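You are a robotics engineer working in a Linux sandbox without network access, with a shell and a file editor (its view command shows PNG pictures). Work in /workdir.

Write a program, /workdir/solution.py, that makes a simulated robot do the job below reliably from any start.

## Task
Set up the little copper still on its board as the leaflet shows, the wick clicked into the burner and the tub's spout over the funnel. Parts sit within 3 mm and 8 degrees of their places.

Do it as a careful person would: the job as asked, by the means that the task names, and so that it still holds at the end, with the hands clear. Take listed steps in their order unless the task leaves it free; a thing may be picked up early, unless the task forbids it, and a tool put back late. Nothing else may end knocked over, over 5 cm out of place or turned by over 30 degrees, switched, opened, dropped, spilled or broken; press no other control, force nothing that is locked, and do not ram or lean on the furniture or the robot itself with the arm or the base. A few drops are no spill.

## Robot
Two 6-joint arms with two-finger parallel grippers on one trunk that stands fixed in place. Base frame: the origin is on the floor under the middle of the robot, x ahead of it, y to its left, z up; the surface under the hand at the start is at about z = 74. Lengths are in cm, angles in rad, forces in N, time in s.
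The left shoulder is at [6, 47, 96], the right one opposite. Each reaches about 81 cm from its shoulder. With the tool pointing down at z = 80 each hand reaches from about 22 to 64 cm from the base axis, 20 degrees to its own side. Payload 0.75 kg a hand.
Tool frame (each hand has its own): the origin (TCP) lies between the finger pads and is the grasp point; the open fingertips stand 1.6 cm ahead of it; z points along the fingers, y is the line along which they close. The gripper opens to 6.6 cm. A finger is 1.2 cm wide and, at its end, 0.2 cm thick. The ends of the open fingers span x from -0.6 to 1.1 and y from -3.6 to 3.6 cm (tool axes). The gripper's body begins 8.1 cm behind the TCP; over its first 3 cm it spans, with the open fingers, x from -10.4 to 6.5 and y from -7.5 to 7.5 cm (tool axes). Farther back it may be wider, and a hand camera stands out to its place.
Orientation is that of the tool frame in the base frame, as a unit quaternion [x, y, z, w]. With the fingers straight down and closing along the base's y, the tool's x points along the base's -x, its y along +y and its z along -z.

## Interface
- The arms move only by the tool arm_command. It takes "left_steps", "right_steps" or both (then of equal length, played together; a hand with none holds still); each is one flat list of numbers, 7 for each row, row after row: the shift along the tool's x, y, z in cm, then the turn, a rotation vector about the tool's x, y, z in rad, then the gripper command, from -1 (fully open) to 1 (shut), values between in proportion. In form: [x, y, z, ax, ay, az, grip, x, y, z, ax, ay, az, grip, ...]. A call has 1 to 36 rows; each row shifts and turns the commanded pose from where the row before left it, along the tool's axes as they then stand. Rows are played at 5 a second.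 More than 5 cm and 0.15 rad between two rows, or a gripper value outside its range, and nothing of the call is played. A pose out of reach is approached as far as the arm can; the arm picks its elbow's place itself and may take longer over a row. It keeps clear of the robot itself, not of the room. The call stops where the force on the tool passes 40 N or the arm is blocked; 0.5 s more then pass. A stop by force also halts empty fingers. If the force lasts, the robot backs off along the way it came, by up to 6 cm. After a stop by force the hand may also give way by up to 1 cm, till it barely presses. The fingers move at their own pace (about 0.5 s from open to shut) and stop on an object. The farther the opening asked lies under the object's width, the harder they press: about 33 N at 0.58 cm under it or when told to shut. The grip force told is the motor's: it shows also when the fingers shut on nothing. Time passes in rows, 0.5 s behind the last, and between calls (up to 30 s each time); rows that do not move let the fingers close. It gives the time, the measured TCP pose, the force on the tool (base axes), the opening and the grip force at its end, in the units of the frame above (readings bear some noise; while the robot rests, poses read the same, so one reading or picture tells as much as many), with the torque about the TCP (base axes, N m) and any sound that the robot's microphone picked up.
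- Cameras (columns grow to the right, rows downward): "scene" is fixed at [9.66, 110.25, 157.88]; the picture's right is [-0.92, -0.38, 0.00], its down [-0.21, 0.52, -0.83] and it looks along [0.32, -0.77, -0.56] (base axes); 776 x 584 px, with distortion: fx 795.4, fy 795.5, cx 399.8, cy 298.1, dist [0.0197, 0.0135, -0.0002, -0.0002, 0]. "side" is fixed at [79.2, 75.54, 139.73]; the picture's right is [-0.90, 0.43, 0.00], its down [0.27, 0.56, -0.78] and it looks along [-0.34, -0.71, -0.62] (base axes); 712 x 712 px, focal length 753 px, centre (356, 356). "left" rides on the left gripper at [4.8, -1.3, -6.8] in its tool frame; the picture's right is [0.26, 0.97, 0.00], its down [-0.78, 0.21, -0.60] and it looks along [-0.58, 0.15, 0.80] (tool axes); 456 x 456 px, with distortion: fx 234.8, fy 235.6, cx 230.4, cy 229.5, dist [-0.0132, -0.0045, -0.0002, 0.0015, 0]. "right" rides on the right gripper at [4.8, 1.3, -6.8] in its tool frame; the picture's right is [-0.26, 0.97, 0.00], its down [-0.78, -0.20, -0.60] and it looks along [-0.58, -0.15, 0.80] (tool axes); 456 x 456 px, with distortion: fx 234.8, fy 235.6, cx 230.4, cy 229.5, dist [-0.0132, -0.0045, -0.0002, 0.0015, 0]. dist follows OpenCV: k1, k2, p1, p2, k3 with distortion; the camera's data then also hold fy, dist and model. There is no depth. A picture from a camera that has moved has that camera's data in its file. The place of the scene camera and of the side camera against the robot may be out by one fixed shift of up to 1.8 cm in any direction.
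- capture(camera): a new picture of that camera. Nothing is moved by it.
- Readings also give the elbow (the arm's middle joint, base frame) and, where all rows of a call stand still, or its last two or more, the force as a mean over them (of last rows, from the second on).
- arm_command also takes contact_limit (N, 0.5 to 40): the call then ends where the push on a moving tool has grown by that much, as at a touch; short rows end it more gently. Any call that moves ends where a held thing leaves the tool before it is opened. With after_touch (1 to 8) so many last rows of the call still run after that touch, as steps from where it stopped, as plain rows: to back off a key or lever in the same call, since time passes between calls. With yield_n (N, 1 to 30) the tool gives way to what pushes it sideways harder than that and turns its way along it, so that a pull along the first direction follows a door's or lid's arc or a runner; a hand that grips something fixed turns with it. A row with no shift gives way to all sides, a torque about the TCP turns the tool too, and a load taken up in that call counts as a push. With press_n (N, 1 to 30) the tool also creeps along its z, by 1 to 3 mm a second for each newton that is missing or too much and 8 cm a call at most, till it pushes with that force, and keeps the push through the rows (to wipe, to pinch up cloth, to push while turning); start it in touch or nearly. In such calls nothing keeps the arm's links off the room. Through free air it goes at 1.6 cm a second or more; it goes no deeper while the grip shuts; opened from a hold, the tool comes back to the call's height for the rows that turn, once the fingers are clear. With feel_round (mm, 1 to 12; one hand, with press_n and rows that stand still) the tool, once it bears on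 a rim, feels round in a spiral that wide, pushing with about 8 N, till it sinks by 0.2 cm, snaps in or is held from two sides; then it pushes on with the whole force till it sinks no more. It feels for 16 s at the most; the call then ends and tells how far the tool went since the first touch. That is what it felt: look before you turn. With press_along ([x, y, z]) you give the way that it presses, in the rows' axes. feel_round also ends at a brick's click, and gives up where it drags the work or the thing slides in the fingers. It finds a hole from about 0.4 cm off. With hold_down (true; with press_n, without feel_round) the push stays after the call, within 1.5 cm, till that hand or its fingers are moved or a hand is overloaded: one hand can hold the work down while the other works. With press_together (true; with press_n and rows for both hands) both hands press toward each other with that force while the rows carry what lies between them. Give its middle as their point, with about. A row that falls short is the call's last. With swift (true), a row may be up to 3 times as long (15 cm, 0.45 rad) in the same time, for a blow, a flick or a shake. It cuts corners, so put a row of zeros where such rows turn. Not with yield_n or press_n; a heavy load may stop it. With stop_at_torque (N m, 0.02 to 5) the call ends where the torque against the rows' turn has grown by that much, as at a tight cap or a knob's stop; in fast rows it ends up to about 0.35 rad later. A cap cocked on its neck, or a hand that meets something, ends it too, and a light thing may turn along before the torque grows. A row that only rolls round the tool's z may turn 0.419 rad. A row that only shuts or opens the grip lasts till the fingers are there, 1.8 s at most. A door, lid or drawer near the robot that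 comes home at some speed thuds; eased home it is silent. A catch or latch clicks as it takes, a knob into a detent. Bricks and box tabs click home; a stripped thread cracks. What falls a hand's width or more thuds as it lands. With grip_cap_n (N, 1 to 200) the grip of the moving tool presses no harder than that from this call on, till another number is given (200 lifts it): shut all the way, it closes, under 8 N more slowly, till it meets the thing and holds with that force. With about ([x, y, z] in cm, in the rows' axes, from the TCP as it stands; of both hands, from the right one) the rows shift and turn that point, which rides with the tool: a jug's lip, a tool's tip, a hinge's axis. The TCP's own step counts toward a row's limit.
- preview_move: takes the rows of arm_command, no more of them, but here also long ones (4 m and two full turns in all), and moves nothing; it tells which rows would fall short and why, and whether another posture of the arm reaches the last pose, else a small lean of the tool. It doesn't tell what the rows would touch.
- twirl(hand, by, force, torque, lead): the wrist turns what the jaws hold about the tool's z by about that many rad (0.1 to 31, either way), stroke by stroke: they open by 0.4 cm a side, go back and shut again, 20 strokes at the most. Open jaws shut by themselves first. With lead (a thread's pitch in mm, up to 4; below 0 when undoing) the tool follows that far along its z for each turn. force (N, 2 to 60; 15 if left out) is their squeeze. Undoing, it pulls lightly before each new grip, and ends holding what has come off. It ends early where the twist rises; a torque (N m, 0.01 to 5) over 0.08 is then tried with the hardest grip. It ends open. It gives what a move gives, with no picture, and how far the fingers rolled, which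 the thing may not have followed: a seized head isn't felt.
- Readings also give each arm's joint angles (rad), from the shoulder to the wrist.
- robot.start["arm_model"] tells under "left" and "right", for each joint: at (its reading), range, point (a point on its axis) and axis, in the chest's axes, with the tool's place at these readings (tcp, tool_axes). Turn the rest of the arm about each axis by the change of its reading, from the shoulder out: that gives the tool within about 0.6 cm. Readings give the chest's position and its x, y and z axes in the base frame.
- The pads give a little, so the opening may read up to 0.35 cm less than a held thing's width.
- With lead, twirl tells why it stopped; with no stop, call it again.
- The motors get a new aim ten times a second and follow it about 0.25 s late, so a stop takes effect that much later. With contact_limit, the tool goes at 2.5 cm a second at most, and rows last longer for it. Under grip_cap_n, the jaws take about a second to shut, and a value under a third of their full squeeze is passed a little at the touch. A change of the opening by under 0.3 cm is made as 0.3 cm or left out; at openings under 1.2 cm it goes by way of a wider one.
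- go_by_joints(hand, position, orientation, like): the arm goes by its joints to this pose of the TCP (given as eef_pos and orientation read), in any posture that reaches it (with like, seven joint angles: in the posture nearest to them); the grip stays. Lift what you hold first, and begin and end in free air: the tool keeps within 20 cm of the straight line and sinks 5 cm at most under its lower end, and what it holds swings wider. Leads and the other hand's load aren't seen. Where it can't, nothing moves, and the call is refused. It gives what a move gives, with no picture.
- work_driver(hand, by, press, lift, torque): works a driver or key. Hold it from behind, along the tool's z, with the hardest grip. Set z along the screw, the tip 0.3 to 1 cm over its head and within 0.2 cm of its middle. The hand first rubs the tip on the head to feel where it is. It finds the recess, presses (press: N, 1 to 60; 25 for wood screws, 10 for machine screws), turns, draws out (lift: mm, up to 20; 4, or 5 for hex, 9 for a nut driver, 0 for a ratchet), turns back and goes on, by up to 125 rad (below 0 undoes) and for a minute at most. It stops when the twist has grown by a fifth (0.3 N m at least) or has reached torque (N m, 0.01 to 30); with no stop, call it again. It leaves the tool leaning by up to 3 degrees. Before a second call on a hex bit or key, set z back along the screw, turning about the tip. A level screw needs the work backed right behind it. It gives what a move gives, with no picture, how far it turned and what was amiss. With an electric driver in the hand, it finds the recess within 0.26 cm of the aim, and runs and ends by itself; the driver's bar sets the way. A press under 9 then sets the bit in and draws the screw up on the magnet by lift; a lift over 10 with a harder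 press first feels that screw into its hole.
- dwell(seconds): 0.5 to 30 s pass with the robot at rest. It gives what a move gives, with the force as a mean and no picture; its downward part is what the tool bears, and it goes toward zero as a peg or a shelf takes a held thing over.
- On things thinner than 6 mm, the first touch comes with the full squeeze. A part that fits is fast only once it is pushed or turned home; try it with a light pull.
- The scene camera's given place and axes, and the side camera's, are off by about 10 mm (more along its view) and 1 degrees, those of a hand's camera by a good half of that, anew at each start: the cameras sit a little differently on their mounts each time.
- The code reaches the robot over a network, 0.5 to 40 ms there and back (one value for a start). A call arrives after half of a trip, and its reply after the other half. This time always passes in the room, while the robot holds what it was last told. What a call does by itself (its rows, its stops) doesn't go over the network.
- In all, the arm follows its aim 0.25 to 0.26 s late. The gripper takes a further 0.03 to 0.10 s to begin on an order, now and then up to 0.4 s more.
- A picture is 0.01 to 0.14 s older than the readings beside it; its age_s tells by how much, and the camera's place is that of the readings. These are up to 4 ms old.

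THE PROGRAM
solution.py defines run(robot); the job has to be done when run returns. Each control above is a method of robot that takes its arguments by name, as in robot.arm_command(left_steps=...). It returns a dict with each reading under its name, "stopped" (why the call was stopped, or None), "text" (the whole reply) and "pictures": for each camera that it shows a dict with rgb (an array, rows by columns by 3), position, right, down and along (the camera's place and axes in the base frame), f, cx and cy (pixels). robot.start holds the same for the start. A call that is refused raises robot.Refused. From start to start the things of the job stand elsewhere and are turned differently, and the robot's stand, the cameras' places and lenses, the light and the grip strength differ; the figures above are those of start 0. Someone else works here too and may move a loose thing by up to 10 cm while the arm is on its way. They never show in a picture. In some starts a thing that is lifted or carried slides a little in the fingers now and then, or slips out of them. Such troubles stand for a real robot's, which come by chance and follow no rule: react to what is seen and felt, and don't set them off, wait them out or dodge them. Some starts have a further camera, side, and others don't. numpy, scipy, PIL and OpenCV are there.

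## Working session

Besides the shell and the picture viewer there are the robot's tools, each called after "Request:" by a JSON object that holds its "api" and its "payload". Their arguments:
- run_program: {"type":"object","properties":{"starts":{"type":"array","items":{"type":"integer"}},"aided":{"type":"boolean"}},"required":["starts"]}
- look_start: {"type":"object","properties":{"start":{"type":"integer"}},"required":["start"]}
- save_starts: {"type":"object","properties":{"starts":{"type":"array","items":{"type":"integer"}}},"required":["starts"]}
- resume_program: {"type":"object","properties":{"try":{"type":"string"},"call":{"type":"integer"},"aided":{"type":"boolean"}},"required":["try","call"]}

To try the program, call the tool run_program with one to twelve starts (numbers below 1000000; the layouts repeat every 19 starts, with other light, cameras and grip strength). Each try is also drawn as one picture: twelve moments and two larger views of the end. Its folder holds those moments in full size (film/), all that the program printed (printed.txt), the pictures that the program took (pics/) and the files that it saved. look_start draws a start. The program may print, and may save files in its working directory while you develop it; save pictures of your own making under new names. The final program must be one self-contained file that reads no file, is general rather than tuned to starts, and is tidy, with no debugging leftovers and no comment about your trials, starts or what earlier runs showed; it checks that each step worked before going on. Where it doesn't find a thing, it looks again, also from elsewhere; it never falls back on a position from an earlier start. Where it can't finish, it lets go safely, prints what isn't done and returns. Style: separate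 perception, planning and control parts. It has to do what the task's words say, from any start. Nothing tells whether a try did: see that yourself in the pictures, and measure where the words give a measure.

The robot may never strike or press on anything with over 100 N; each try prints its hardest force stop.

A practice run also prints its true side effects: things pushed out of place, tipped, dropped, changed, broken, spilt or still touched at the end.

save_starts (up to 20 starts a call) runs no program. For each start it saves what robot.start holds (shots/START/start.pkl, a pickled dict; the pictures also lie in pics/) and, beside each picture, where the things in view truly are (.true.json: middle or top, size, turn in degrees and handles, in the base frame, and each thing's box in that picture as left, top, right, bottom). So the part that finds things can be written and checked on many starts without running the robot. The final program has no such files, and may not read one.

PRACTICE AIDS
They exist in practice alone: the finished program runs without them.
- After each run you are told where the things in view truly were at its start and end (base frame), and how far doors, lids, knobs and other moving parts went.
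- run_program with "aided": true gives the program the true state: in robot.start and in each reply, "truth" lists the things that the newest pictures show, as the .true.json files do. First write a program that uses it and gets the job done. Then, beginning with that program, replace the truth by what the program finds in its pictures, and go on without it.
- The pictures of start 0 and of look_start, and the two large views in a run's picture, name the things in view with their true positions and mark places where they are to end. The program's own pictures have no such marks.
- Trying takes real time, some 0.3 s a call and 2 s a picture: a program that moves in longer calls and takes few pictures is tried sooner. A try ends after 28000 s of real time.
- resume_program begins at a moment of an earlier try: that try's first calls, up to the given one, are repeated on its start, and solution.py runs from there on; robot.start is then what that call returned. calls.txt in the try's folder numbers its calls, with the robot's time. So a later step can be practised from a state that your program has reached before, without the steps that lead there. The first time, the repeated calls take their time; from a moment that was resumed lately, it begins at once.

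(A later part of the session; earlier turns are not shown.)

View /workdir/v/a.png

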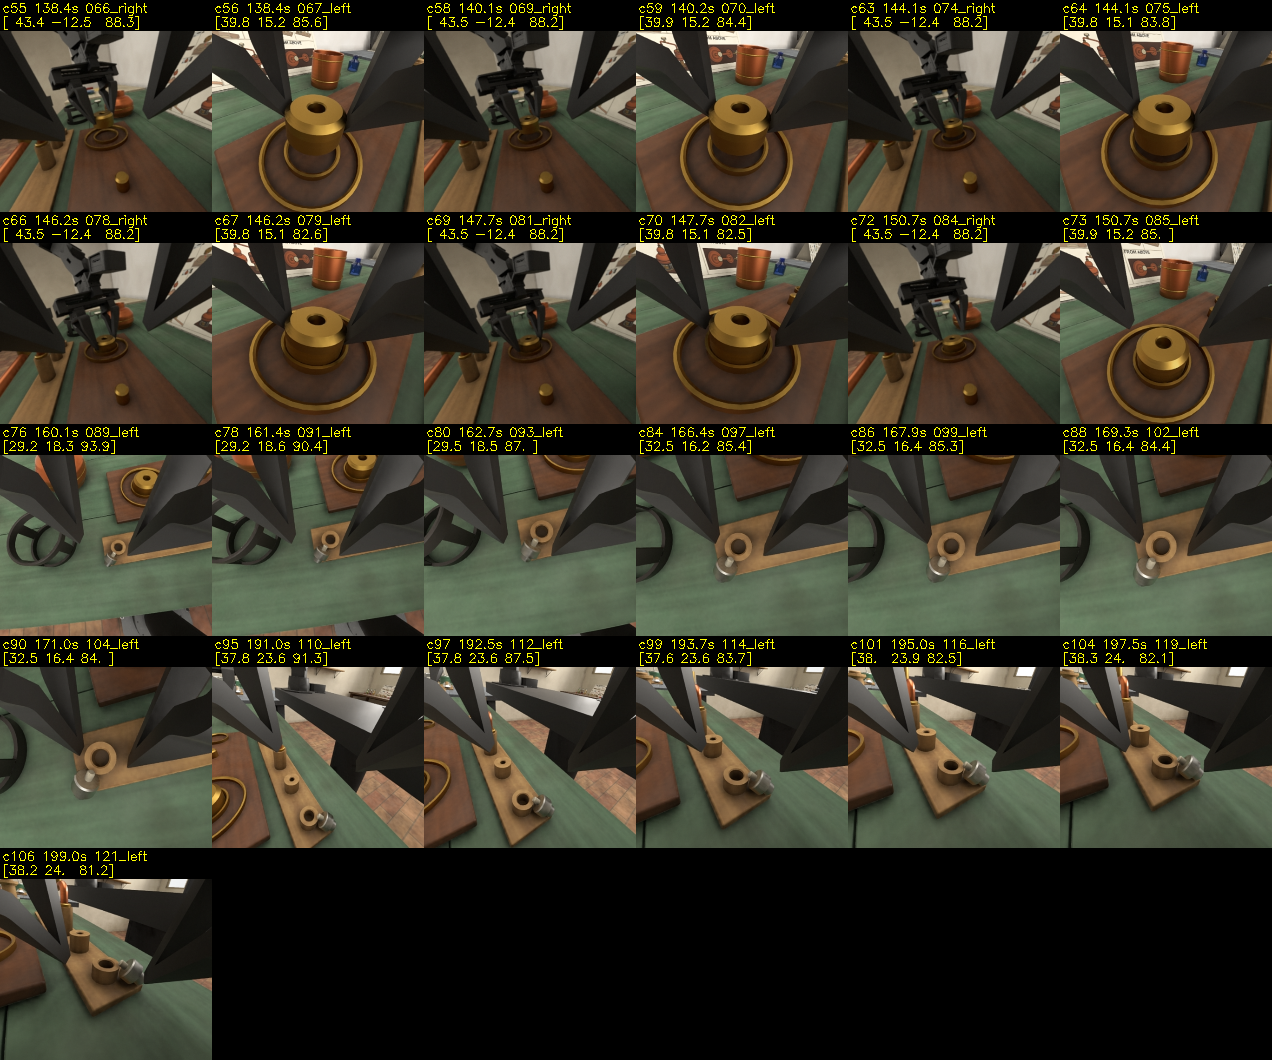

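```bash
cd /workdir && wc -l src/*.py && cat src/l_skills.py
```

```text
   154 src/a_geometry.py
   177 src/b_shapes.py
   265 src/c_parts.py
   170 src/d_picture.py
   149 src/e_belief.py
   166 src/f_tracker.py
   299 src/g_finder.py
   144 src/h_space.py
   586 src/i_plans.py
   137 src/j_arm.py
   188 src/k_rig.py
   274 src/l_skills.py
   138 src/m_job.py
  2847 total

# =====================================================================================
# Control: taking a part, setting it down and pressing the wick home
# =====================================================================================


class Handler:
    """The hands' skills; each looks whether it has worked, and raises Trouble if not."""

    SETTLED = (0.07, 0.07, 0.02, 0.004, 0.004, 0.03)
    ON_TABLE = (0.3, 0.3, 0.02, 0.004, 0.004, 0.05)
    HIGH = 0.25
    # The soft arms drift a little toward the robot's middle as they go down.
    DRIFT = {"left": (0, -0.03, 0), "right": (0, 0.03, 0)}
    # Offsets to try after a miss: along the hand camera's sight, which it judges worst, and across it.
    RETRIES = [(0, 0), (0.15, 0), (-0.15, 0), (0, 0.1), (0, -0.1), (0.3, 0), (-0.3, 0)]

    def __init__(self, rig):
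        self.rig, self.belief, self.holds = rig, rig.belief, {}

    def inch(self, side, step, tip=(0, 0, 0), tolerance=0.045):
        with self.rig.moving(side) as arm:
            arm.inch(step, tip, tolerance)

    def slide(self, side, shift):
        with self.rig.moving(side) as arm:
            arm.slide(shift)

    def draw_back(self, side, way=UP):
        self.rig.glide(side, shifted(self.belief.pose(side), HOVER * way), 0.12)

    def set_opening(self, side, opening, force=200.0):
        with self.rig.moving(side) as arm:
            arm.set_opening(opening, force)
        self.belief.loosen((side, "slack"), Belief.SLACK)

    def confirm(self, sides, name, must_show=True):
        """Looks whether a thing, and what it rests on, are where they are believed to be."""
        scores = self.rig.look(sides, [name, self.belief.root(name)])
        shown = [scores[link] for link in self.belief.chain(name) if link in scores]
        if max(shown, default=not must_show) < SURE - 0.1 * (name == "wick"):
            self.rig.doubted.add(self.belief.root(name))
        if self.belief.root(name) in self.rig.doubted or scores.get(name, 1) < 0.5:
            raise Trouble(f"the {name} is not where it was believed to be")

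    def approach(self, column):
        """Brings the open fingers to about a centimetre over their hold, looking all the way."""
        rig, belief, side, site = self.rig, self.belief, column.side, column.site
        rig.travel(side, column.postures(belief), site.hold.approach_opening)
        for height in ((site.rise + HOVER) / 2, HOVER):
            self.confirm([side], site.name, must_show=False)
            if np.linalg.norm(belief.pose(site.name)[:3, 3] - site.place[:3, 3]) > 1.5:
                raise Trouble(f"the {site.name} has moved")
            rig.glide(side, site.before(column.tool_now(belief), height))
        self.confirm([side], site.name)
        for attempt in range(3):
            step = difference(site.before(column.tool_now(belief), 1.2 - 0.2 * attempt), belief.pose(side))
            if attempt == 0 or np.linalg.norm(step[:2]) > 0.1:
                self.inch(side, step * np.repeat([1, attempt == 0], 3), tolerance=0.08)
                self.confirm([side], site.name)

    def go_down(self, column):
        """Brings the open fingers to the foot of a column."""
        belief, side, name = self.belief, column.side, column.site.name
        if not upright(belief.pose(name)):
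            jolt(belief, name, 0.2)
        self.approach(column)
        for _ in range(3):
            gap = (belief.pose(side) - column.tool_now(belief))[:3, 3] @ column.site.way
            if gap > 0.08:
                self.slide(side, -gap * column.site.way)
                self.rig.look([side], [name])

    def drag(self, column, seat):
        """Pinches a part and draws or turns it on the table; where it has got to is looked for afterwards."""
        rig, belief, side, name = self.rig, self.belief, column.side, column.site.name
        self.go_down(column)
        self.set_opening(side, 0, column.site.hold.force)
        rig.doubted.add(name)
        tools = drag_motions(column.site.place, seat.place) @ belief.pose(side)
        for tool in (*shifted(tools, 0.3 * UP), tools[-1]):
            rig.glide(side, tool, 0.12)
        belief.add_thing(name, seat.place, np.ones(6))
        self.set_opening(side, OPEN)
        self.draw_back(side)

    def roll(self, column, seat):
        """Strokes the open fingertips over a lying part, which rolls along under them; it is looked for afterwards."""
        belief, side, name = self.belief, column.side, column.site.name
        self.go_down(column)
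        self.rig.doubted.add(name)
        self.rig.glide(side, drag_motions(column.site.place, seat.place)[-1] @ column.tool_now(belief), 0.12)
        belief.add_thing(name, pose((*seat.place[:2, 3], TABLE)), np.ones(6))
        self.draw_back(side)

    def pick(self, column):
        """Grips a part at the foot of a column and lifts it."""
        rig, belief, side, name, hold = self.rig, self.belief, column.side, column.site.name, column.site.hold
        self.go_down(column)
        self.set_opening(side, 0, hold.force)
        if not -hold.play < rig.arms[side].width - hold.width < 0.3:
            self.set_opening(side, hold.approach_opening)
            rig.doubted.add(name)
            raise Trouble(f"the fingers did not close on the {name} as they should")
        self.holds[side] = hold
        belief.hand_over(name, side)
        jolt(belief, name, 0.1)
        self.draw_back(side)
        self.check_hold(name, [side], 0.1)
        rig.rise(side, column.site.rise - HOVER)

    def press_wick(self):
        """Pushes on the wick's collar with the fingertips; tells whether it clicked."""
        column = plan_press(self.belief)
        self.approach(column)
        self.set_opening(column.side, WICK_ASTRIDE.width)
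        with self.rig.moving(column.side) as arm:
            clicked = arm.press_until_click()
        self.belief.loosen((column.side, "slack"), Belief.SLACK)
        for name in self.belief.chain("wick"):
            jolt(self.belief, name, 0.05)
        return clicked

    def check_hold(self, name, sides, size):
        """Measures how a part lies in the hand, where it may have slid by about size."""
        belief, side = self.belief, self.belief.parent[name]
        hold, width = self.holds[side], self.rig.arms[side].width
        for size in (size, 0.25) if width > hold.width - hold.play - 0.15 else ():
            jolt(belief, name, size)
            scores = self.rig.look(sides, [name])
            pads = apply(inverse(belief.value[name]), grid([0.19], (-width / 2 - 0.08, width / 2 + 0.08), [1.3]))
            seen = scores.get(name, 0) >= SURE and (name != "tub" or scores.get("spout", 1) > 0.6)
            if seen and distance_to(SHAPES[name], pads).max() < 0.4:
                return
        raise Trouble(f"the {name} has slipped")

    def recover(self, side):
        """Lifts a hand clear after a trouble; a part that it no longer holds properly is given up."""
        rig, name = self.rig, self.rig.held(side)
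        if name:
            try:
                self.check_hold(name, [side], 0.25)
            except Trouble:
                self.give_up(name)
        if not rig.held(side) and rig.arms[side].grip == 1:
            self.set_opening(side, rig.arms[side].width + 1.2)
        rig.rise(side)

    def give_up(self, name):
        """Lowers a part that may still be in the fingers onto a free place by touch, and counts it as lost."""
        rig, belief, side = self.rig, self.belief, self.belief.parent[name]
        hold = self.holds[side]
        if rig.arms[side].width > (hold.wall / 3 or min(hold.radius - 0.3, hold.width - hold.play)):
            with suppress(Trouble):
                column = plan_drop(belief, name, hold, plan_refuge(belief, name, hold, blind=True))
                rig.travel(side, column.postures(belief))
                rig.glide(side, shifted(column.tool, 3 * UP))
            gap = apply(belief.pose(name), part_points(name))[:, 2].min() - TABLE
            with suppress(Trouble), rig.moving(side) as arm:
                arm.slide(-(gap + 0.3) * UP, contact_limit=8)
        belief.add_thing(name, belief.pose(name), np.ones(6))
        rig.doubted.add(name)

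    def place(self, name, seat):
        """Brings a held part to a seat, watched by both cameras, and lets it go there."""
        rig, belief, side = self.rig, self.belief, self.belief.parent[name]
        column = plan_watched_drop(belief, name, self.holds[side], seat)
        rig.travel(side, column.postures(belief))
        sides = [side]
        if seat.base:
            if rig.take_view(other_side(side), **watch_wishes(belief, column, seat)):
                sides.insert(0, other_side(side))
            self.confirm(sides, seat.base)
        self.check_hold(name, sides, 0.1)
        pull = pull_to_plan(belief, name) if seat is SEATS[name] else np.zeros(3)
        for bias in (pull, *np.array(self.RETRIES) @ (column.sight, np.cross(UP, column.sight))):
            if self.insert(name, seat, sides, bias - self.DRIFT[side]):
                return self.release(name, seat, sides, column.site)
        raise Trouble(f"the {name} does not go into its place")

    def lacking(self, name, seat, goal):
        """The shift that would bring a held part to an offset from its seat."""
        return seat_error(self.belief, name, seat)[:3] + goal

    def steer(self, name, seat, sides, goal, turn=False):
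        """Brings a held part to an offset from its seat, through free air, and looks."""
        belief, side = self.belief, self.belief.parent[name]
        step = seat_error(belief, name, seat) + np.r_[goal, 0, 0, 0]
        step[3:] *= turn and np.linalg.norm(step[3:]) > (0.008 if name == "pipe" else 0.015)
        tool, linkage = nudged(belief.pose(name), step) @ inverse(belief.value[name]), belief.linkage(side)
        if linkage.room(linkage.solve(tool), eased=True) < -0.1:
            raise Trouble(f"the {name} cannot be lined up as it is held")
        if goal[2] > seat.depth + 2:
            self.rig.glide(side, tool)
        else:
            move = difference(tool, belief.pose(side)) * np.repeat([1, step[3:].any()], 3)
            self.inch(side, move, belief.value[name][:3, 3], 0.1 if turn else 0.045)
        jolt(belief, name, 0.02)
        self.rig.look(sides, [name])

    def lower(self, name, seat, sides, goal, caught=False):
        """Lowers a held part toward an offset from its seat, where it may touch, and looks.

        A part that has caught on a rim is led a little past the middle, to make up for the joints' friction.
        """
        belief, side = self.belief, self.belief.parent[name]
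        shift = self.lacking(name, seat, goal)
        if caught:
            shift = np.r_[shift[:2] + min(np.linalg.norm(shift[:2]), 0.08) * unit(shift[:2]), 0.6 * shift[2]]
        self.slide(side, shift if caught or np.linalg.norm(shift[:2]) > 0.12 else shift * UP)
        jolt(belief, name, 0.06)
        belief.loosen((side, "slack"), 0.5 * Belief.SLACK)
        for support in belief.chain(seat.base):
            jolt(belief, support, 0.02)
        self.rig.look(sides, [name])

    def insert(self, name, seat, sides, bias):
        """Lines a part up over its seat and lowers it; tells whether it went in."""
        self.steer(name, seat, sides, bias + (seat.depth + HOVER) * UP, turn=True)
        self.steer(name, seat, sides, bias + (seat.depth + 1.3) * UP, turn=True)
        for tolerance in (0.055, 0.06, 0.065, 0.07, 0.08):
            gap = -self.lacking(name, seat, 0)[2] - seat.depth
            self.steer(name, seat, sides, bias + (seat.depth + (min(gap, 0.8) if gap > 0.45 else 0.8)) * UP)
            if np.linalg.norm(self.lacking(name, seat, bias)[:2]) < (tolerance if seat.base else 0.3):
                break
        if seat.base is None:
            return self.touch_down(name, seat, sides)
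        end = seat.early or -0.15
        for height in [*np.arange(seat.depth - 0.5, end + 0.4, -1.5), end]:
            slack = 0.8 if end < height < seat.depth - 1 else self.HIGH
            for attempt in range(3):
                self.lower(name, seat, sides, bias + height * UP, caught=attempt > 0)
                lack = self.lacking(name, seat, bias)
                if np.linalg.norm(lack[:2]) > 0.45:
                    return False
                if -lack[2] < max(height, 0) + slack:
                    break
            else:
                return False
        return True

    def touch_down(self, name, seat, sides):
        """Lowers a part onto the table until it sinks no more."""
        self.lower(name, seat, sides, -0.15 * UP)
        for _ in range(5):
            height = -self.lacking(name, seat, 0)[2]
            self.lower(name, seat, sides, (height - 0.35) * UP)
            if height + self.lacking(name, seat, 0)[2] < 0.12:
                return height < 0.8
        return False

    def release(self, name, seat, sides, site):
        """Opens the fingers, takes the hand away and looks whether the part stays."""
        belief, side = self.belief, self.belief.parent[name]
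        belief.hand_over(name, seat.base)
        self.set_opening(side, self.holds[side].release_opening)
        belief.shake(name, (0.1, 0.1, 0.1 + seat.early / 2, 0.025, 0.025, 0.025))
        self.rig.look(sides, [name])
        self.draw_back(side, site.way)
        jolt(belief, name, 0.05)
        self.confirm(sides, name)
        self.rig.rise(side, site.rise - HOVER)
        self.settle(name, seat)

    def settle(self, name, seat):
        """Checks that a part sits on its seat, and tells the belief that it rests there."""
        belief, error = self.belief, seat_error(self.belief, name, seat) * (0, 0, not seat.early, 1, 1, 0)
        if not (sits_on(belief, name, seat) if seat.base else np.linalg.norm(error * (1, 1, 1, 3, 3, 3)) < 0.8):
            belief.hand_over(name, None)
            if seat.base is None:
                self.rig.doubted.add(name)
            raise Trouble(f"the {name} does not sit in its place")
        spread = self.SETTLED if seat.base else self.ON_TABLE
        belief.add_thing(name, nudged(belief.pose(name), error), spread, seat.base)
```

```bash
cd /workdir && python - <<'E'
import cv2,numpy as np,glob
d='runs/075_start464/pics/'
fs=['000_left','089_left','093_left','104_left','110_left','121_left']
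ims=[cv2.resize(cv2.imread(d+f+'.png')[::-1,::-1].copy(),(456,456)) for f in fs]
cv2.imwrite('v/a.png',np.vstack([np.hstack(ims[:3]),np.hstack(ims[3:])]))
E
ls runs/075_start464/ runs/075_start464/pics | head -60
```

```text
runs/075_start464/:
calls.txt
film
film.png
pics
printed.txt
solution.py

runs/075_start464/pics:
000_left.json
000_left.png
000_right.json
000_right.png
000_scene.json
000_scene.png
000_side.json
000_side.png
006_left.json
006_left.png
008_left.json
008_left.png
010_left.json
010_left.png
013_left.json
013_left.png
015_left.json
015_left.png
019_right.json
019_right.png
021_right.json
021_right.png
024_right.json
024_right.png
026_right.json
026_right.png
028_right.json
028_right.png
032_left.json
032_left.png
035_left.json
035_left.png
038_left.json
038_left.png
040_left.json
040_left.png
043_left.json
043_left.png
045_left.json
045_left.png
047_left.json
047_left.png
049_left.json
049_left.png
051_left.json
051_left.png
055_left.json
055_left.png
060_right.json
060_right.png
061_left.json
```

View /workdir/v/a.png

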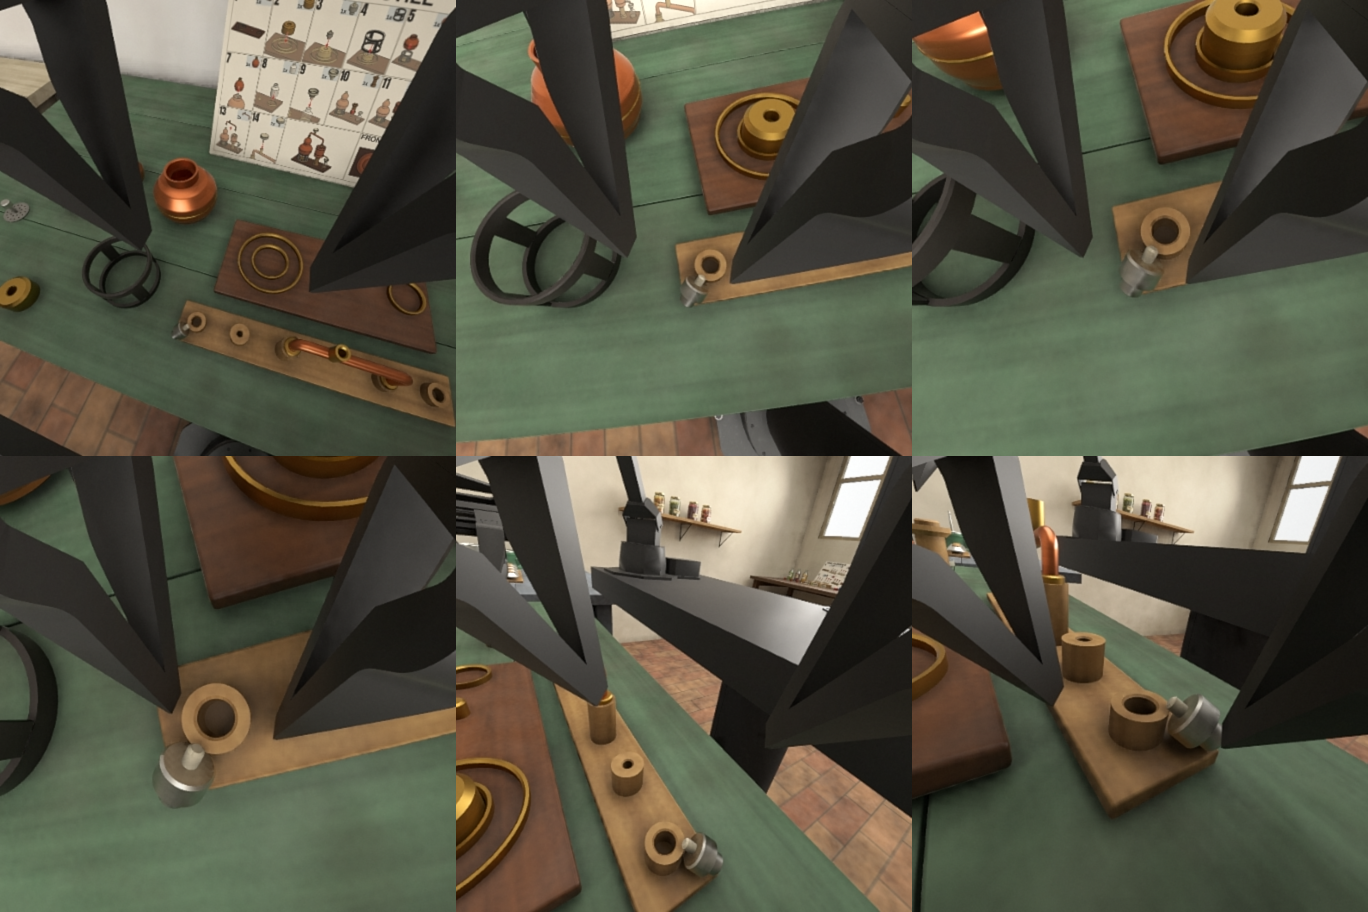

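```bash
cd /workdir && cat src/i_plans.py
```

```text
# =====================================================================================
# Planning: how to hold a part, where to set it down on the way, and from where to look
# =====================================================================================

HOVER, STROKE = 2.5, 13.0
PITCHES = np.multiply.outer([1, -1], [0.1, 10, 20, 28, 36, 44, 52, 60, 75, 90, 105, 120, 133, 145, 160]).ravel() * DEG
TURNS = np.arange(0, 360, 10) * DEG
FAIR_COST = 6.5


def seat_pose(belief, seat):
    """Where a seat is now; the tub's points along the board, and the pipe's lies between its two sockets."""
    place = belief.pose(seat.base) @ seat.place
    if seat is SEATS["tub"]:
        return pose(place[:3, 3], belief.pose("board")[:3, :3])
    if seat is SEATS["pipe"]:
        short, long = apply(belief.pose("helmet"), (0, 0, 2.51)), apply(belief.pose("coil"), (0, 0, 7.21))
        return pose((short + long) / 2, rot_z(heading(long - short)))
    return place


def misplacement(name, goal, place):
    """The shift and the turn that would bring a part to a goal; a round part may be turned anyhow about its axis."""
    if name in KEYED:
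        return difference(goal, place)
    return np.r_[goal[:3, 3] - place[:3, 3], rot_log(rot_onto(goal[:3, 2], place[:3, 2]))]


def seat_error(belief, name, seat):
    return misplacement(name, seat_pose(belief, seat), belief.pose(name))


def sits_on(belief, name, seat):
    error = seat_error(belief, name, seat)
    return (np.linalg.norm(error[:2]) < 0.35 and -0.35 - seat.early < error[2] < 0.35
            and np.linalg.norm(error[3:5]) < 6 * DEG and abs(error[5]) < 4 * DEG)


def likely_poses(belief, name):
    """Where a lost thing may well be: in the holder, where it was last seen, or on its seat if it was lost there."""
    poses = [belief.pose("holder") @ IN_HOLDER[name]] if name in IN_HOLDER else []
    if name in belief.shape:
        poses.append(belief.pose(name))
        if name in SEATS and np.linalg.norm(seat_error(belief, name, SEATS[name])[:2]) < 2:
            poses.append(seat_pose(belief, SEATS[name]))
    return poses


def foreseen(belief, name):
    """The belief as it will be when this part's turn has come."""
    belief = belief.branch()
    for earlier, seat in takewhile(lambda item: item[0] != name, SEATS.items()):
        belief.add_thing(earlier, seat_pose(belief, seat))
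    return belief


def pull_to_plan(belief, name):
    """A small shift from a part's seat toward its place on the board, so that the seats' play does not add up."""
    offset = (seat_pose(foreseen(belief, name), SEATS[name]) - seat_pose(belief, SEATS[name]))[:3, 3] * (1, 1, 0)
    return unit(offset) * min(0.5 * np.linalg.norm(offset), 0.05)


class Site:
    """A pose of a part, and how well hands get at it there.

    depth is how far the part sits in its base, and rise is how far over the site a hand starts its way down.
    """

    def __init__(self, belief, name, place, depth=0.0, hold=None):
        self.name, self.place, self.belief, self.hold = name, place, belief.branch(), hold or HOLDS[name]
        self.belief.add_thing(name, place)
        self.opening = self.hold.release_opening if depth else self.hold.approach_opening
        overhang = max(-place[2, 2], 0) * (name == "boiler")
        self.way = place[:3, 2] if self.hold.wall else unit(UP + 0.9 * overhang * place[:3, 2])
        foot = apply(place, part_points(name))[:, 2].min()
        self.rise = max(CRUISE - foot, depth + HOVER + 1) + HOVER * (1 - self.way[2])

    def before(self, tools, distance):
        """Tool poses on the way to these: from above, but along the axis to a wall, and aslant under an overhang."""
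        return shifted(tools, min(distance, HOVER) * self.way + max(distance - HOVER, 0) * UP)

    def rate(self, side, tools, eased=False):
        """What each tool pose costs, and its joints; eased limits are for a part that is in the hand already."""
        space = Space(self.belief, side, skip=[self.name])
        levels = np.array([space.linkage.solve(self.before(tools, gap)) for gap in (0, self.rise / 2, self.rise)])
        room = space.linkage.room(levels).min(0)
        fair = ((space.linkage.room(levels, eased).min(0) > 0.03) & (np.abs(levels[0] - levels[2]).max(1) < 1.3)
                & (tools[:, 2, 2] < -0.3) & (np.abs(tools[:, 2, 1]) < 0.55 + 0.15 * eased))
        spare, least = np.where(fair, 1.0, -1.0), -0.1 * eased
        checks = [(space, joints) for joints in levels]
        if not upright(self.place) and not eased:
            checks += [(Space(self.belief, side), space.linkage.solve(self.before(tools, gap)))
                       for gap in (1.2, 2.5, 4.5)]
        for space, joints in checks:
            free = spare > least
            if free.any():
                spare[free] = np.minimum(spare[free], space.clearance(joints[free], self.opening))
        lean = np.arctan2(-tools[:, 2, 0], -tools[:, 2, 2])
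        stretch = np.maximum(1.15 - np.minimum(levels[0][:, 2], levels[2][:, 2]), 0)
        cramp = 12 * np.maximum(0.28 - room, 0) + 30 * np.maximum(0.1 - room, 0)
        cost = (6 * np.maximum(0.45 - spare, 0) + cramp + (1 + 3 * (self.name in KEYED)) * stretch
                + 8 * np.abs(tools[:, 2, 1]) + 0.15 * (levels[0][:, 3] ** 2 + levels[0][:, 5] ** 2)
                + ((lean - self.hold.lean) / 0.6) ** 2)
        return np.where(spare > least, cost, np.inf), levels[0]

    @cached_property
    def grips(self):
        """Tool poses by pitch, wall and bearing; then their costs and their joints, for each hand.

        A grip moves a little toward the fingertips where these would touch the table.
        """
        tools = self.place @ part_grips(self.hold)
        tips = apply(tools, grid((-0.31, 0.69), (-self.opening / 2, self.opening / 2), [1.6]))[..., 2].min(-1)
        tools[..., 2, 3] += np.clip(TABLE + 0.22 - tips, 0, 0.15 if self.name == "wick" else 0.45)
        costs, joints = zip(*[self.rate(side, tools.reshape(-1, 4, 4)) for side in SIDES])
        costs = np.reshape(costs, (2, *tools.shape[:3])) + grip_costs(self.name, self.hold)
        for failed in self.belief.failed_grips.get(self.name, ()):
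            costs += 0.8 * (np.linalg.norm((tools - failed)[..., :3, :] * (1, 1, 1, 0.1), axis=(-1, -2)) < 0.6)
        return tools, costs, np.reshape(joints, (*costs.shape, 6))

    @property
    def least_cost(self):
        return self.grips[1].min()

    @property
    def best_side(self):
        return SIDES[self.grips[1].reshape(2, -1).min(1).argmin()]


@dataclass
class Column:
    """A hand's way down to a tool pose at which it holds a part at a site."""
    side: str
    tool: np.ndarray
    site: Site

    def postures(self, belief):
        """From the top to the bottom."""
        tools = [self.site.before(self.tool, share * self.site.rise) for share in (1, 0.5, 0)]
        return belief.linkage(self.side).solve(np.array(tools))

    @property
    def sight(self):
        """The level direction in which the hand's camera looks at the part."""
        return unit((self.tool[:3, 2] - self.tool[:3, 0]) * (1, 1, 0))

    def tool_now(self, belief):
        """The tool pose for the same hold on the part as it is now believed to be."""
        name, planned = self.site.name, self.site.place
        return nudged(planned, misplacement(name, belief.pose(name), planned)) @ inverse(planned) @ self.tool


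def seat_site(belief, name, seat, hold=None):
    return Site(belief, name, shifted(seat_pose(belief, seat), seat.early * UP), seat.depth, hold)


@cache
def part_grips(hold):
    """Tool poses in a part's frame: by pitch, by skew or by the wall that is taken, and by bearing."""
    pitch, wall, skew, bearing = grid(PITCHES, (-1, 1) if hold.wall else (0,), hold.skews, TURNS).T
    axes = rot_z(bearing) @ rot_about(0, skew) @ tool_axes(0, pitch)
    height = hold.tip + hold.reach * np.abs(np.cos(pitch)) + 0.5 * np.abs(np.sin(pitch))
    contact = (hold.x, 0, 0) + np.outer(height, UP) + hold.radius * wall[:, None] * axes[..., 1]
    return pose(contact - axes @ (0.19, 0, 1.6 - hold.reach), axes).reshape(len(PITCHES), -1, len(TURNS), 4, 4)


@cache
def grip_costs(name, hold):
    """A skewed grip costs a little; one in which the hand does not keep clear of the part itself is ruled out."""
    hand, signs, pads = hand_points("left")

    def keep_clear(grips):
        points = apply(grips, hand + np.outer(signs, (0, hold.width / 2 + 0.3, 0)))
        near = np.linalg.norm(points, axis=-1) < 13
        gaps = np.full(near.shape, np.inf)
        gaps[near] = distance_to(SHAPES[name], points[near])
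        return (gaps > pads).all(1)

    skew = np.arcsin(np.clip(part_grips(hold)[..., 2, 1], -1, 1))
    clear = in_batches(keep_clear, part_grips(hold).reshape(-1, 4, 4)).reshape(skew.shape)
    return np.where(clear, np.abs(np.sin(2 * skew)) + 0.5 * np.abs(skew), np.inf)


def best_transfer(start, goal):
    """The cost and the column of the cheapest grip that suits both sites; a round part may turn on the way."""
    (tools, first, joints), (_, second, later) = start.grips, goal.grips
    costs = first[..., None] + second[..., None, :] + 0.4 * effort(joints[..., None, :], later[..., None, :, :])
    if start.name in KEYED:
        costs = np.where(np.eye(len(TURNS), dtype=bool), costs, np.inf)
    side, *grip, _ = np.unravel_index(costs.argmin(), costs.shape)
    return costs.min(), Column(SIDES[side], tools[tuple(grip)], start)


def plan_press(belief):
    """The column down which the fingertips come onto the wick's collar, astride of its thin top."""
    site = Site(belief, "wick", belief.pose("wick"), hold=WICK_ASTRIDE)
    tools, costs, _ = site.grips
    if np.isinf(costs.min()):
        raise Trouble("no hand can press the wick")
    side, *grip = np.unravel_index(costs.argmin(), costs.shape)
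    return Column(SIDES[side], tools[tuple(grip)], site)


def drop_columns(belief, name, hold, seat):
    """The columns down which a held part can go onto a seat as it lies in the hand now, and their costs; best first."""
    side, site = belief.parent[name], seat_site(belief, name, seat, hold)
    if seat.base is None:
        site = Site(belief, name, shifted(site.place, 0.25 * UP), hold=hold)
    turns = TURNS[:1] if name in KEYED else TURNS
    tools = site.place @ pose(rotation=rot_z(turns)) @ inverse(belief.value[name])
    costs, joints = site.rate(side, tools, eased=True)
    costs += 0.4 * effort(joints, belief.joints[side])
    if np.isinf(costs.min()):
        raise Trouble(f"the {name} cannot be set down there as it is held")
    order = np.argsort(costs)[:np.isfinite(costs).sum()]
    return [(costs[index], Column(side, tools[index], site)) for index in order[spaced(rot_z(turns[order])[:, 0], 0.4)]]


def plan_drop(belief, name, hold, seat):
    return drop_columns(belief, name, hold, seat)[0][1]


def watch_wishes(belief, column, seat):
    """What the other hand's camera is asked to see while a part goes down a column."""
    return dict(target=seat_pose(belief, seat)[:3, 3] + seat.depth * UP, subjects=[column.site.name, seat.base],
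                busy=column.postures(belief), across=column.sight)


def plan_watched_drop(belief, name, hold, seat):
    """The column to a seat that suits both the hand that holds the part and the camera that watches it."""
    if seat.base is None:
        return plan_drop(belief, name, hold, seat)
    least, chosen = np.inf, None
    for cost, column in drop_columns(belief, name, hold, seat)[:5]:
        if cost + 2.5 < least:
            view = plan_view(belief, other_side(column.side), **watch_wishes(belief, column, seat))[0]
            if cost + min(view, 9) < least:
                least, chosen = cost + min(view, 9), column
    return chosen


def free_spots(beliefs, name, sides):
    """Bare places on the table, those first that lie handy for these arms."""
    taken = np.vstack([apply(belief.pose(other), part_points(other))[:, :2] for belief in beliefs
                       for other in belief.things() if other != name and belief.root(other) not in SIDES])
    spots = grid(np.arange(28.0, 66, 2), np.arange(-46.0, 56, 2))
    radius = np.percentile(np.linalg.norm(part_points(name)[:, :2], axis=1), 90)
    gap = cKDTree(taken).query(spots)[0] - radius
    cost = 0.7 * np.maximum(7 - gap, 0) + 0.02 * np.linalg.norm(spots - beliefs[0].pose(name)[:2, 3], axis=1)
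    for side in sides:
        reach = np.linalg.norm(spots - Linkage.nominal(side).base[:2, 3], axis=1)
        cost += np.maximum(np.abs(reach - 42) - 7, 0) / 4 + np.maximum(reach - 68, 0) / 2
    usable = (gap > 1) & (beliefs[0].inland(spots) > radius + 2.5)
    return thinned(spots[usable][np.argsort(cost[usable])], 5)


def with_room(beliefs, name, seats):
    """Those of the seats at which a part keeps clear of the other things and of the table's edge."""
    def has_room(belief, seat):
        points = apply(seat_pose(belief, seat), part_points(name))
        obstacles = Space(belief, "left", skip=[name, seat.base]).obstacles
        return belief.inland(points).min() > 1.5 and spare_room(points[None], np.ones(len(points)), obstacles)[0] > 0

    return [seat for seat in seats if all(has_room(belief, seat) for belief in beliefs)]


def table_seats(beliefs, name, spots, attitude):
    """Seats on the table for a part that is tilted like this, turned every way about the upright."""
    turns = TURNS[:1] if upright(attitude) and name not in KEYED else TURNS[::4]
    rest = on_table(name, attitude[None, :3, :3])[0]
    seats = [Seat(None, pose((*spot, 0), rot_z(turn)) @ rest) for spot in spots for turn in turns]
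    return with_room(beliefs, name, seats)


def standing_seats(beliefs, name, spots):
    """Seats on which a part can wait upright."""
    if name == "pipe":
        return with_room(beliefs, name, PIPE_ASKEW)
    post = [THERMOMETER_POST] * (name == "thermometer" and not sits_on(beliefs[0], name, THERMOMETER_POST))
    return [] if name == "wick" else post + table_seats(beliefs, name, spots, pose())


def lying_seats(beliefs, name, spots):
    """Seats on which a part lies on its side.

    The top-heavy ones lie aslant, unless they come from upside down; the pipe lies flat, with the same face up.
    """
    now, rests = beliefs[0].pose(name)[2], resting_poses(name)
    rise = 0.5 if name in ("funnel", "thermometer") and now[2] > -0.3 else 0.2
    misfits = -rests[:, 2, 1] * now[1] if name == "pipe" else np.abs(rests[:, 2, 2] - rise)
    return table_seats(beliefs, name, spots, rests[misfits.argmin()])


def plan_refuge(belief, name, hold, blind=False):
    """A free place for a held part: standing, lying, or just as it hangs in the hand, which is all that works blind."""
    where = [belief], name, free_spots([belief], name, [belief.parent[name]])[:8]
    steady = [] if blind else standing_seats(*where) + lying_seats(*where)
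    for seat in steady + table_seats(*where, belief.pose(name)):
        with suppress(Trouble):
            plan_drop(belief, name, hold, seat)
< truncated lines 302-319 >
...n Site(belief, name, site.place, hold=ANYHOW[name])
    return site


def best_stop(start, goals, seats, then, to_beat, suits=lambda site: True):
    """The move to that one of the seats from which the part gets on to a goal most easily, if it beats a cost."""
    belief, name, move = start.belief, start.name, None
    for seat in seats if np.isfinite(start.least_cost) else ():
        later = seat_site(then, name, seat)
        second = min(best_transfer(later, goal)[0] for goal in goals)
        if 1 + second < to_beat:
            stop = seat_site(belief, name, seat, start.hold)
            first, column = best_transfer(start, stop)
            if 1 + first < to_beat and suits(stop):
                to_beat, move = 1 + max(first, second), Move(name, column, seat)
        if to_beat < FAIR_COST - 1:
            break
    return move


def plan_stopover(belief, then, name, to_beat, suits=lambda site: True):
    """A move to a place from which the part gets to its own seat more easily, once things stand as in then.

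    The less handy spots are tried only if there is no other way.
    """
    start, goal = present_site(belief, name), seat_site(then, name, SEATS[name])
    spots, move = free_spots([belief, then], name, {start.best_side, goal.best_side}), None
    for some in (spots[:8], spots[8:18])[:1 + np.isinf(to_beat)]:
        where = [belief, then], name, some
        seats = standing_seats(*where) + ([] if start.place[2, 2] > 0.9 else lying_seats(*where))
        move = move or best_stop(start, [goal], seats, then, to_beat, suits)
    return move


def first_stop(start, seats):
    """The move to the first of these seats that the part can be brought to."""
    for seat in seats if np.isfinite(start.least_cost) else ():
        cost, column = best_transfer(start, seat_site(start.belief, start.name, seat))
        if cost < 2 * FAIR_COST:
            return Move(start.name, column, seat)
    return None


def plan_righting(belief, name):
    """A move that gets a fallen part onto its foot, if need be aslant, or lays it so that the next move can.

    Failing that, the part is only fetched to a handier place.
    """
    start = present_site(belief, name)
    where = [belief], name, free_spots([belief], name, [start.best_side])[:8]
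    seats = standing_seats(*where)[:18]
    if name in ROCKS_UPRIGHT:
        seats += table_seats(*where, pose(rotation=rot_y(20 * DEG)))[:27]
    move = first_stop(start, seats)
    if move is None and seats:
        move = best_stop(start, [seat_site(belief, name, seat) for seat in seats], lying_seats(*where), belief, np.inf)
    handier = takewhile(lambda seat: np.linalg.norm((seat.place - start.place)[:2, 3]) > 4,
                        table_seats(*where, start.place))
    return move or first_stop(start, handier)


def plan_unblocking(belief, name, others):
    """A move for one of the other parts that keeps the hands from this one."""
    def freed(belief):
        return present_site(belief, name).least_cost < 5

    for other in sorted(others, key=lambda other: np.linalg.norm((belief.pose(other) - belief.pose(name))[:3, 3]))[:3]:
        without = belief.branch()
        without.forget(other)
        if freed(without) and not freed(belief):
            move = plan_stopover(belief, foreseen(belief, other), other, np.inf, lambda site: freed(site.belief))
            if move:
                return move
    return None


def edge_grips(site, side):
    """Tool poses at which the fingertips pinch a part anywhere, and how squarely they meet its faces there."""
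    dice, linkage = np.random.default_rng(len(site.belief.failed_grips.get(site.name, ()))), site.belief.linkage(side)
    axes = tool_axes(*dice.uniform((-np.pi, 0), (np.pi, 1.25), (150000, 2)).T)
    tips = apply(site.place, dice.choice(part_points(site.name), len(axes)) + dice.normal(0, 0.4, (len(axes), 3)))
    tools = pose(tips - axes @ (0.19, 0, 1.4), axes)
    tools = tools[np.argsort(linkage.room(linkage.solve(tools), eased=True) < 0, kind="stable")[:12000]]
    steps = np.arange(-OPEN, OPEN, 0.1)
    lines = apply(inverse(site.place) @ tools, grid([0.19], steps, [1.4])).reshape(-1, 3)
    gaps = in_batches(lambda points: distance_to(SHAPES[site.name], points), lines, 20000).reshape(-1, len(steps))
    ends = np.c_[(gaps < 0.05).argmax(1), len(steps) - 1 - (gaps < 0.05)[:, ::-1].argmax(1)]
    near, far = (np.take_along_axis(gaps, np.clip(ends + (-out, out), 0, len(steps) - 1), 1) for out in (1, 4))
    squareness = np.where(np.ptp(steps[ends], axis=1) < OPEN - 0.6, (far - near).min(1) / 0.3, 0)
    return shifted(tools, steps[ends].mean(1)[:, None] * tools[:, :3, 1]), squareness


def edge_columns(site, side):
    """Yields the costs and the columns of the pinches that a hand can get at, the best first."""
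    space, (tools, squareness) = Space(site.belief, side), edge_grips(site, side)
    square = squareness > (0.72 if upright(site.place) else 0.88)
    tools, squareness = tools[square], squareness[square]
    costs = site.rate(side, tools, eased=True)[0] + 30 * (1 - squareness) + 0.3 * (tools[:, 2, 3] - TABLE)
    for index in np.argsort(costs)[:np.isfinite(costs).sum()]:
        way_down = space.linkage.solve(np.array([site.before(tools[index], gap) for gap in (0, 1.2, 2.5, 4.5)]))
        if (space.clearance(way_down, OPEN) > (0.05, 0.25, 0.25, 0.25)).all():
            yield costs[index], Column(side, tools[index], site)


def drag_motions(start, goal):
    """The motions that take a part over the table from one pose to another, step by step."""
    return nudged(start, np.linspace(0, difference(goal, start), 9)) @ inverse(start)


def can_drag(column, goal):
    """Whether the arm can follow the part to this pose, and neither meets anything on the way."""
    site, motions = column.site, drag_motions(column.site.place, goal)
    space = Space(site.belief, column.side, skip=[site.name])
    postures, points = space.linkage.solve(motions @ column.tool), apply(motions @ site.place, part_points(site.name))
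    if space.linkage.room(postures, eased=True).min() < 0.03 or np.abs(np.diff(postures, axis=0)).max() > 0.6:
        return False
    spare = np.minimum(spare_room(points, np.full(points.shape[1], 0.5), space.obstacles),
                       site.belief.inland(points.reshape(-1, 3)).reshape(len(points), -1).min(1) - 1.5)
    return spare.min() >= min(spare[0] - 0.05, 0) and space.clearance(postures, OPEN).min() > 0


def drag_goals(belief, name):
    """Yields poses close by at which a lying part can be held; then, for a far part, poses nearer to a shoulder."""
    place = belief.pose(name)
    middle = apply(place, part_points(name)).mean(0)
    steps = grid((0, -5, 5), (0, -5, 5), np.array([0, -35, 35, -70, 70, -105, 105]) * DEG)
    for x, y, turn in () if upright(place) else steps[np.argsort(np.linalg.norm(steps * (1, 1, 5), axis=1))[1:]]:
        goal = pose(middle + (x, y, 0), rot_z(turn)) @ shifted(place, -middle)
        if Site(belief, name, goal).least_cost < 4.5:
            yield goal
    inward = min(((belief.linkage(side).base - place)[:3, 3] * (1, 1, 0) for side in SIDES), key=np.linalg.norm)
    ways = sorted(product((9, 6, 3.5), np.arange(-60, 61, 20) * DEG), key=lambda way: -way[0] * np.cos(way[1]))
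    for length, turn in ways if np.linalg.norm(inward) > 55 else ():
        yield shifted(place, length * rot_z(turn) @ unit(inward))


def plan_drag(belief, name):
    """A move that drags or turns a part by its edge, toward where it can be held properly."""
    site = Site(belief, name, belief.pose(name), hold=BY_THE_EDGE)
    pinches = [pinch for side in SIDES for pinch in islice(edge_columns(site, side), 8)]
    for goal in drag_goals(belief, name) if pinches else ():
        for _, column in sorted(pinches, key=lambda pinch: pinch[0]):
            if can_drag(column, goal):
                return Move(name, column, Seat(None, goal), "dragged")
    return None


def plan_roll(belief, name):
    """A level stroke that rolls the fallen boiler onto its foot, with the open fingertips pressed on its flanks."""
    site = Site(belief, name, belief.pose(name), hold=BY_THE_EDGE)
    along, points = unit(-site.place[:3, 2] * (1, 1, 0)), apply(site.place, skin_of(SHAPES[name], 0.2))
    flanks = points[np.abs((points - site.place[:3, 3]) @ np.cross(UP, along)) > OPEN / 2]
    top = flanks[flanks[:, 2] > flanks[:, 2].max() - 0.3].mean(0) - 0.25 * UP
    axes = tool_axes(*grid(heading(along) + np.array([0, np.pi]), np.arange(-40, 56, 8) * DEG).T)
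    tools, goal = pose(top - axes @ (0.19, 0, 1.6), axes), shifted(site.place, STROKE * along)
    costs = np.array([site.rate(side, tools, eased=True)[0] for side in SIDES])
    columns = (Column(SIDES[side], tools[index], site)
               for side, index in sorted(np.argwhere(np.isfinite(costs)), key=lambda pair: costs[tuple(pair)]))
    return next((Move(name, column, Seat(None, goal), "rolled") for column in columns if can_drag(column, goal)), None)


def plan_detour(belief, then, name, cost):
    """A move to a stop that beats the cost of the direct way; a fallen part that has none is righted first."""
    move = plan_roll(belief, name) if name == "boiler" and belief.pose(name)[2, 2] < 0.5 else None
    if move is None and cost > FAIR_COST:
        move = plan_stopover(belief, then, name, cost)
    if move is None and np.isinf(cost) and not upright(belief.pose(name)):
        return plan_righting(belief, name)
    return move


def plan_clearing(belief, names):
    """A move for one of these later parts, if it has fallen over or if the growing still would wall it in."""
    for name in (name for name in names if name != "wick"):
        then, move = foreseen(belief, name), None
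        later = Site(then, name, belief.pose(name))
        if not upright(later.place):
            move = plan_detour(belief, then, name, best_transfer(later, seat_site(then, name, SEATS[name]))[0])
        elif name != "pipe" and np.linalg.norm(later.place[:2, 3] - belief.pose("board")[:2, 3]) < 30:
            if later.least_cost > 3.5 and later.least_cost > Site(belief, name, later.place).least_cost + 1.5:
                move = plan_stopover(belief, then, name, later.least_cost + 2)
        if move:
            return move
    return None


def plan_move(belief, todo):
    """The next move on the way to seating the first of these parts."""
    name, *later = todo
    move = plan_clearing(belief, later)
    if move:
        return move
    cost, column = best_transfer(Site(belief, name, belief.pose(name)), seat_site(belief, name, SEATS[name]))
    move = plan_detour(belief, belief, name, cost)
    if move is None and np.isinf(cost):
        move = plan_unblocking(belief, name, later) or plan_drag(belief, name)
        if move is None:
            raise Trouble(f"no hand can bring the {name} to its place")
    return move or Move(name, column, SEATS[name])


def plan_view(belief, side, target, subjects, busy=(), across=None, distance=20.0, slope=0.55):
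    """The cost and the joints of a free, slanting view of a point, best at a right angle to across.

    busy lists the postures of the other arm that must stay free; in the last one it may hide the point.
    """
    dice, linkage, mount = np.random.default_rng(0), belief.linkage(side), belief.value[side, "camera"][:3, 3]
    bearing, pitch, aside, stretch = dice.uniform((-np.pi, -0.1, 0.15, 0.8), (np.pi, 0.9, 0.55, 1.7), (6000, 4)).T
    axes = tool_axes(bearing, pitch)
    sights = np.einsum("nij,nj->ni", axes, unit(np.c_[-np.sin(aside), np.full(6000, -mount[1] / 9), np.cos(aside)]))
    eyes = target - distance * stretch[:, None] * sights
    joints = linkage.solve(pose(eyes - axes @ mount, axes))
    room = linkage.room(joints)
    costs = (6 * (stretch - 0.9) ** 2 + ((np.arcsin(-sights[:, 2]) - slope) / 0.3) ** 2 + 8 * np.maximum(0.3 - room, 0)
             + 0.15 * (joints[:, 3] ** 2 + joints[:, 5] ** 2) + 0.5 * effort(joints, belief.joints[side]))
    if across is not None:
        costs += 4 * np.cos(heading(sights) - heading(across)) ** 2
    costs[(room < 0.06) | (eyes[:, 2] < CRUISE + 3)] = np.inf
    space, seen = Space(belief, side, busy), belief.branch()
    if len(busy):
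        seen.joints[other_side(side)] = busy[-1]
    solids = seen.solids(skip=[name for name in seen.bodies() if name in subjects or name[0] == side])
    points = target + grid(*[(-1.5, 0, 1.5)] * 2, (0, 1))
    best, chosen = np.inf, None
    for batch in np.argsort(costs)[:min(480, np.isfinite(costs).sum()) // 24 * 24].reshape(-1, 24):
        if costs[batch[0]] > best:
            break
        for index in batch[space.clearance(joints[batch], OPEN, floor=CRUISE - 1.5) > 0.8]:
            if costs[index] < best:
                offsets = points - eyes[index]
                hidden = cast(solids, eyes[index], unit(offsets))[0] < np.linalg.norm(offsets, axis=1) - 2.5
                best, chosen = min((best, chosen), (costs[index] + 10 * hidden.mean(), index), key=lambda pair: pair[0])
    return best, None if chosen is None else joints[chosen]


class Survey:
    """Chooses views from above, each of which shows as much as it can of what has not been seen well."""

    SPOTS = grid(np.arange(26.0, 72, 2.5), np.arange(-47.0, 64, 2.5), [TABLE + 1.5])

    def __init__(self, seed=0):
        self.seen, self.dice = np.zeros(len(self.SPOTS)), np.random.default_rng(seed)

    def sight(self, belief, side):
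        """How well the hand's camera sees each spot, from 0 to 1."""
        view = belief.pose((side, "camera"))
        local, rays = apply(inverse(view), self.SPOTS), self.SPOTS - view[:3, 3]
        ranges = np.linalg.norm(rays, axis=1)
        plain = (np.abs(local[:, :2]) < 0.9 * local[:, 2:]).all(1) & (ranges < 60)
        plain[plain] = cast(belief.solids(skip=[(side, "palm")]), view[:3, 3], unit(rays[plain]))[0] > ranges[plain]
        wide = cv2.blur(plain.reshape(len(np.unique(self.SPOTS[:, 0])), -1).astype(float), (3, 3)).ravel()
        return wide ** 3 * np.minimum(40 / ranges, 1) ** 2

    def note(self, belief, side):
        self.seen += self.sight(belief, side)

    def next_view(self, belief, side):
        """The joints and the opening for the next picture, or None."""
        x, y, z, bearing, pitch = self.dice.uniform((32, 4, 100, -0.8, -0.3), (52, 56, 108, 0.8, 0.45), (150, 5)).T
        space, trial = Space(belief, side, [belief.joints[other_side(side)]]), belief.branch()
        postures = space.linkage.solve(pose(np.c_[x, -space.linkage.sign * y, z], tool_axes(bearing, pitch)))
        postures = postures[(space.linkage.room(postures) > 0.05) & (space.clearance(postures, OPEN) > 1.5)][:60]

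        def worth(view):
            trial.move_arm(side, *view)
            return self.sight(trial, side) @ np.exp(-1.5 * self.seen) * (1 - 0.1 * effort(view[0], belief.joints[side]))

        return max(zip(postures, self.dice.choice([1.0, 3.5, OPEN], len(postures))), key=worth, default=None)
```

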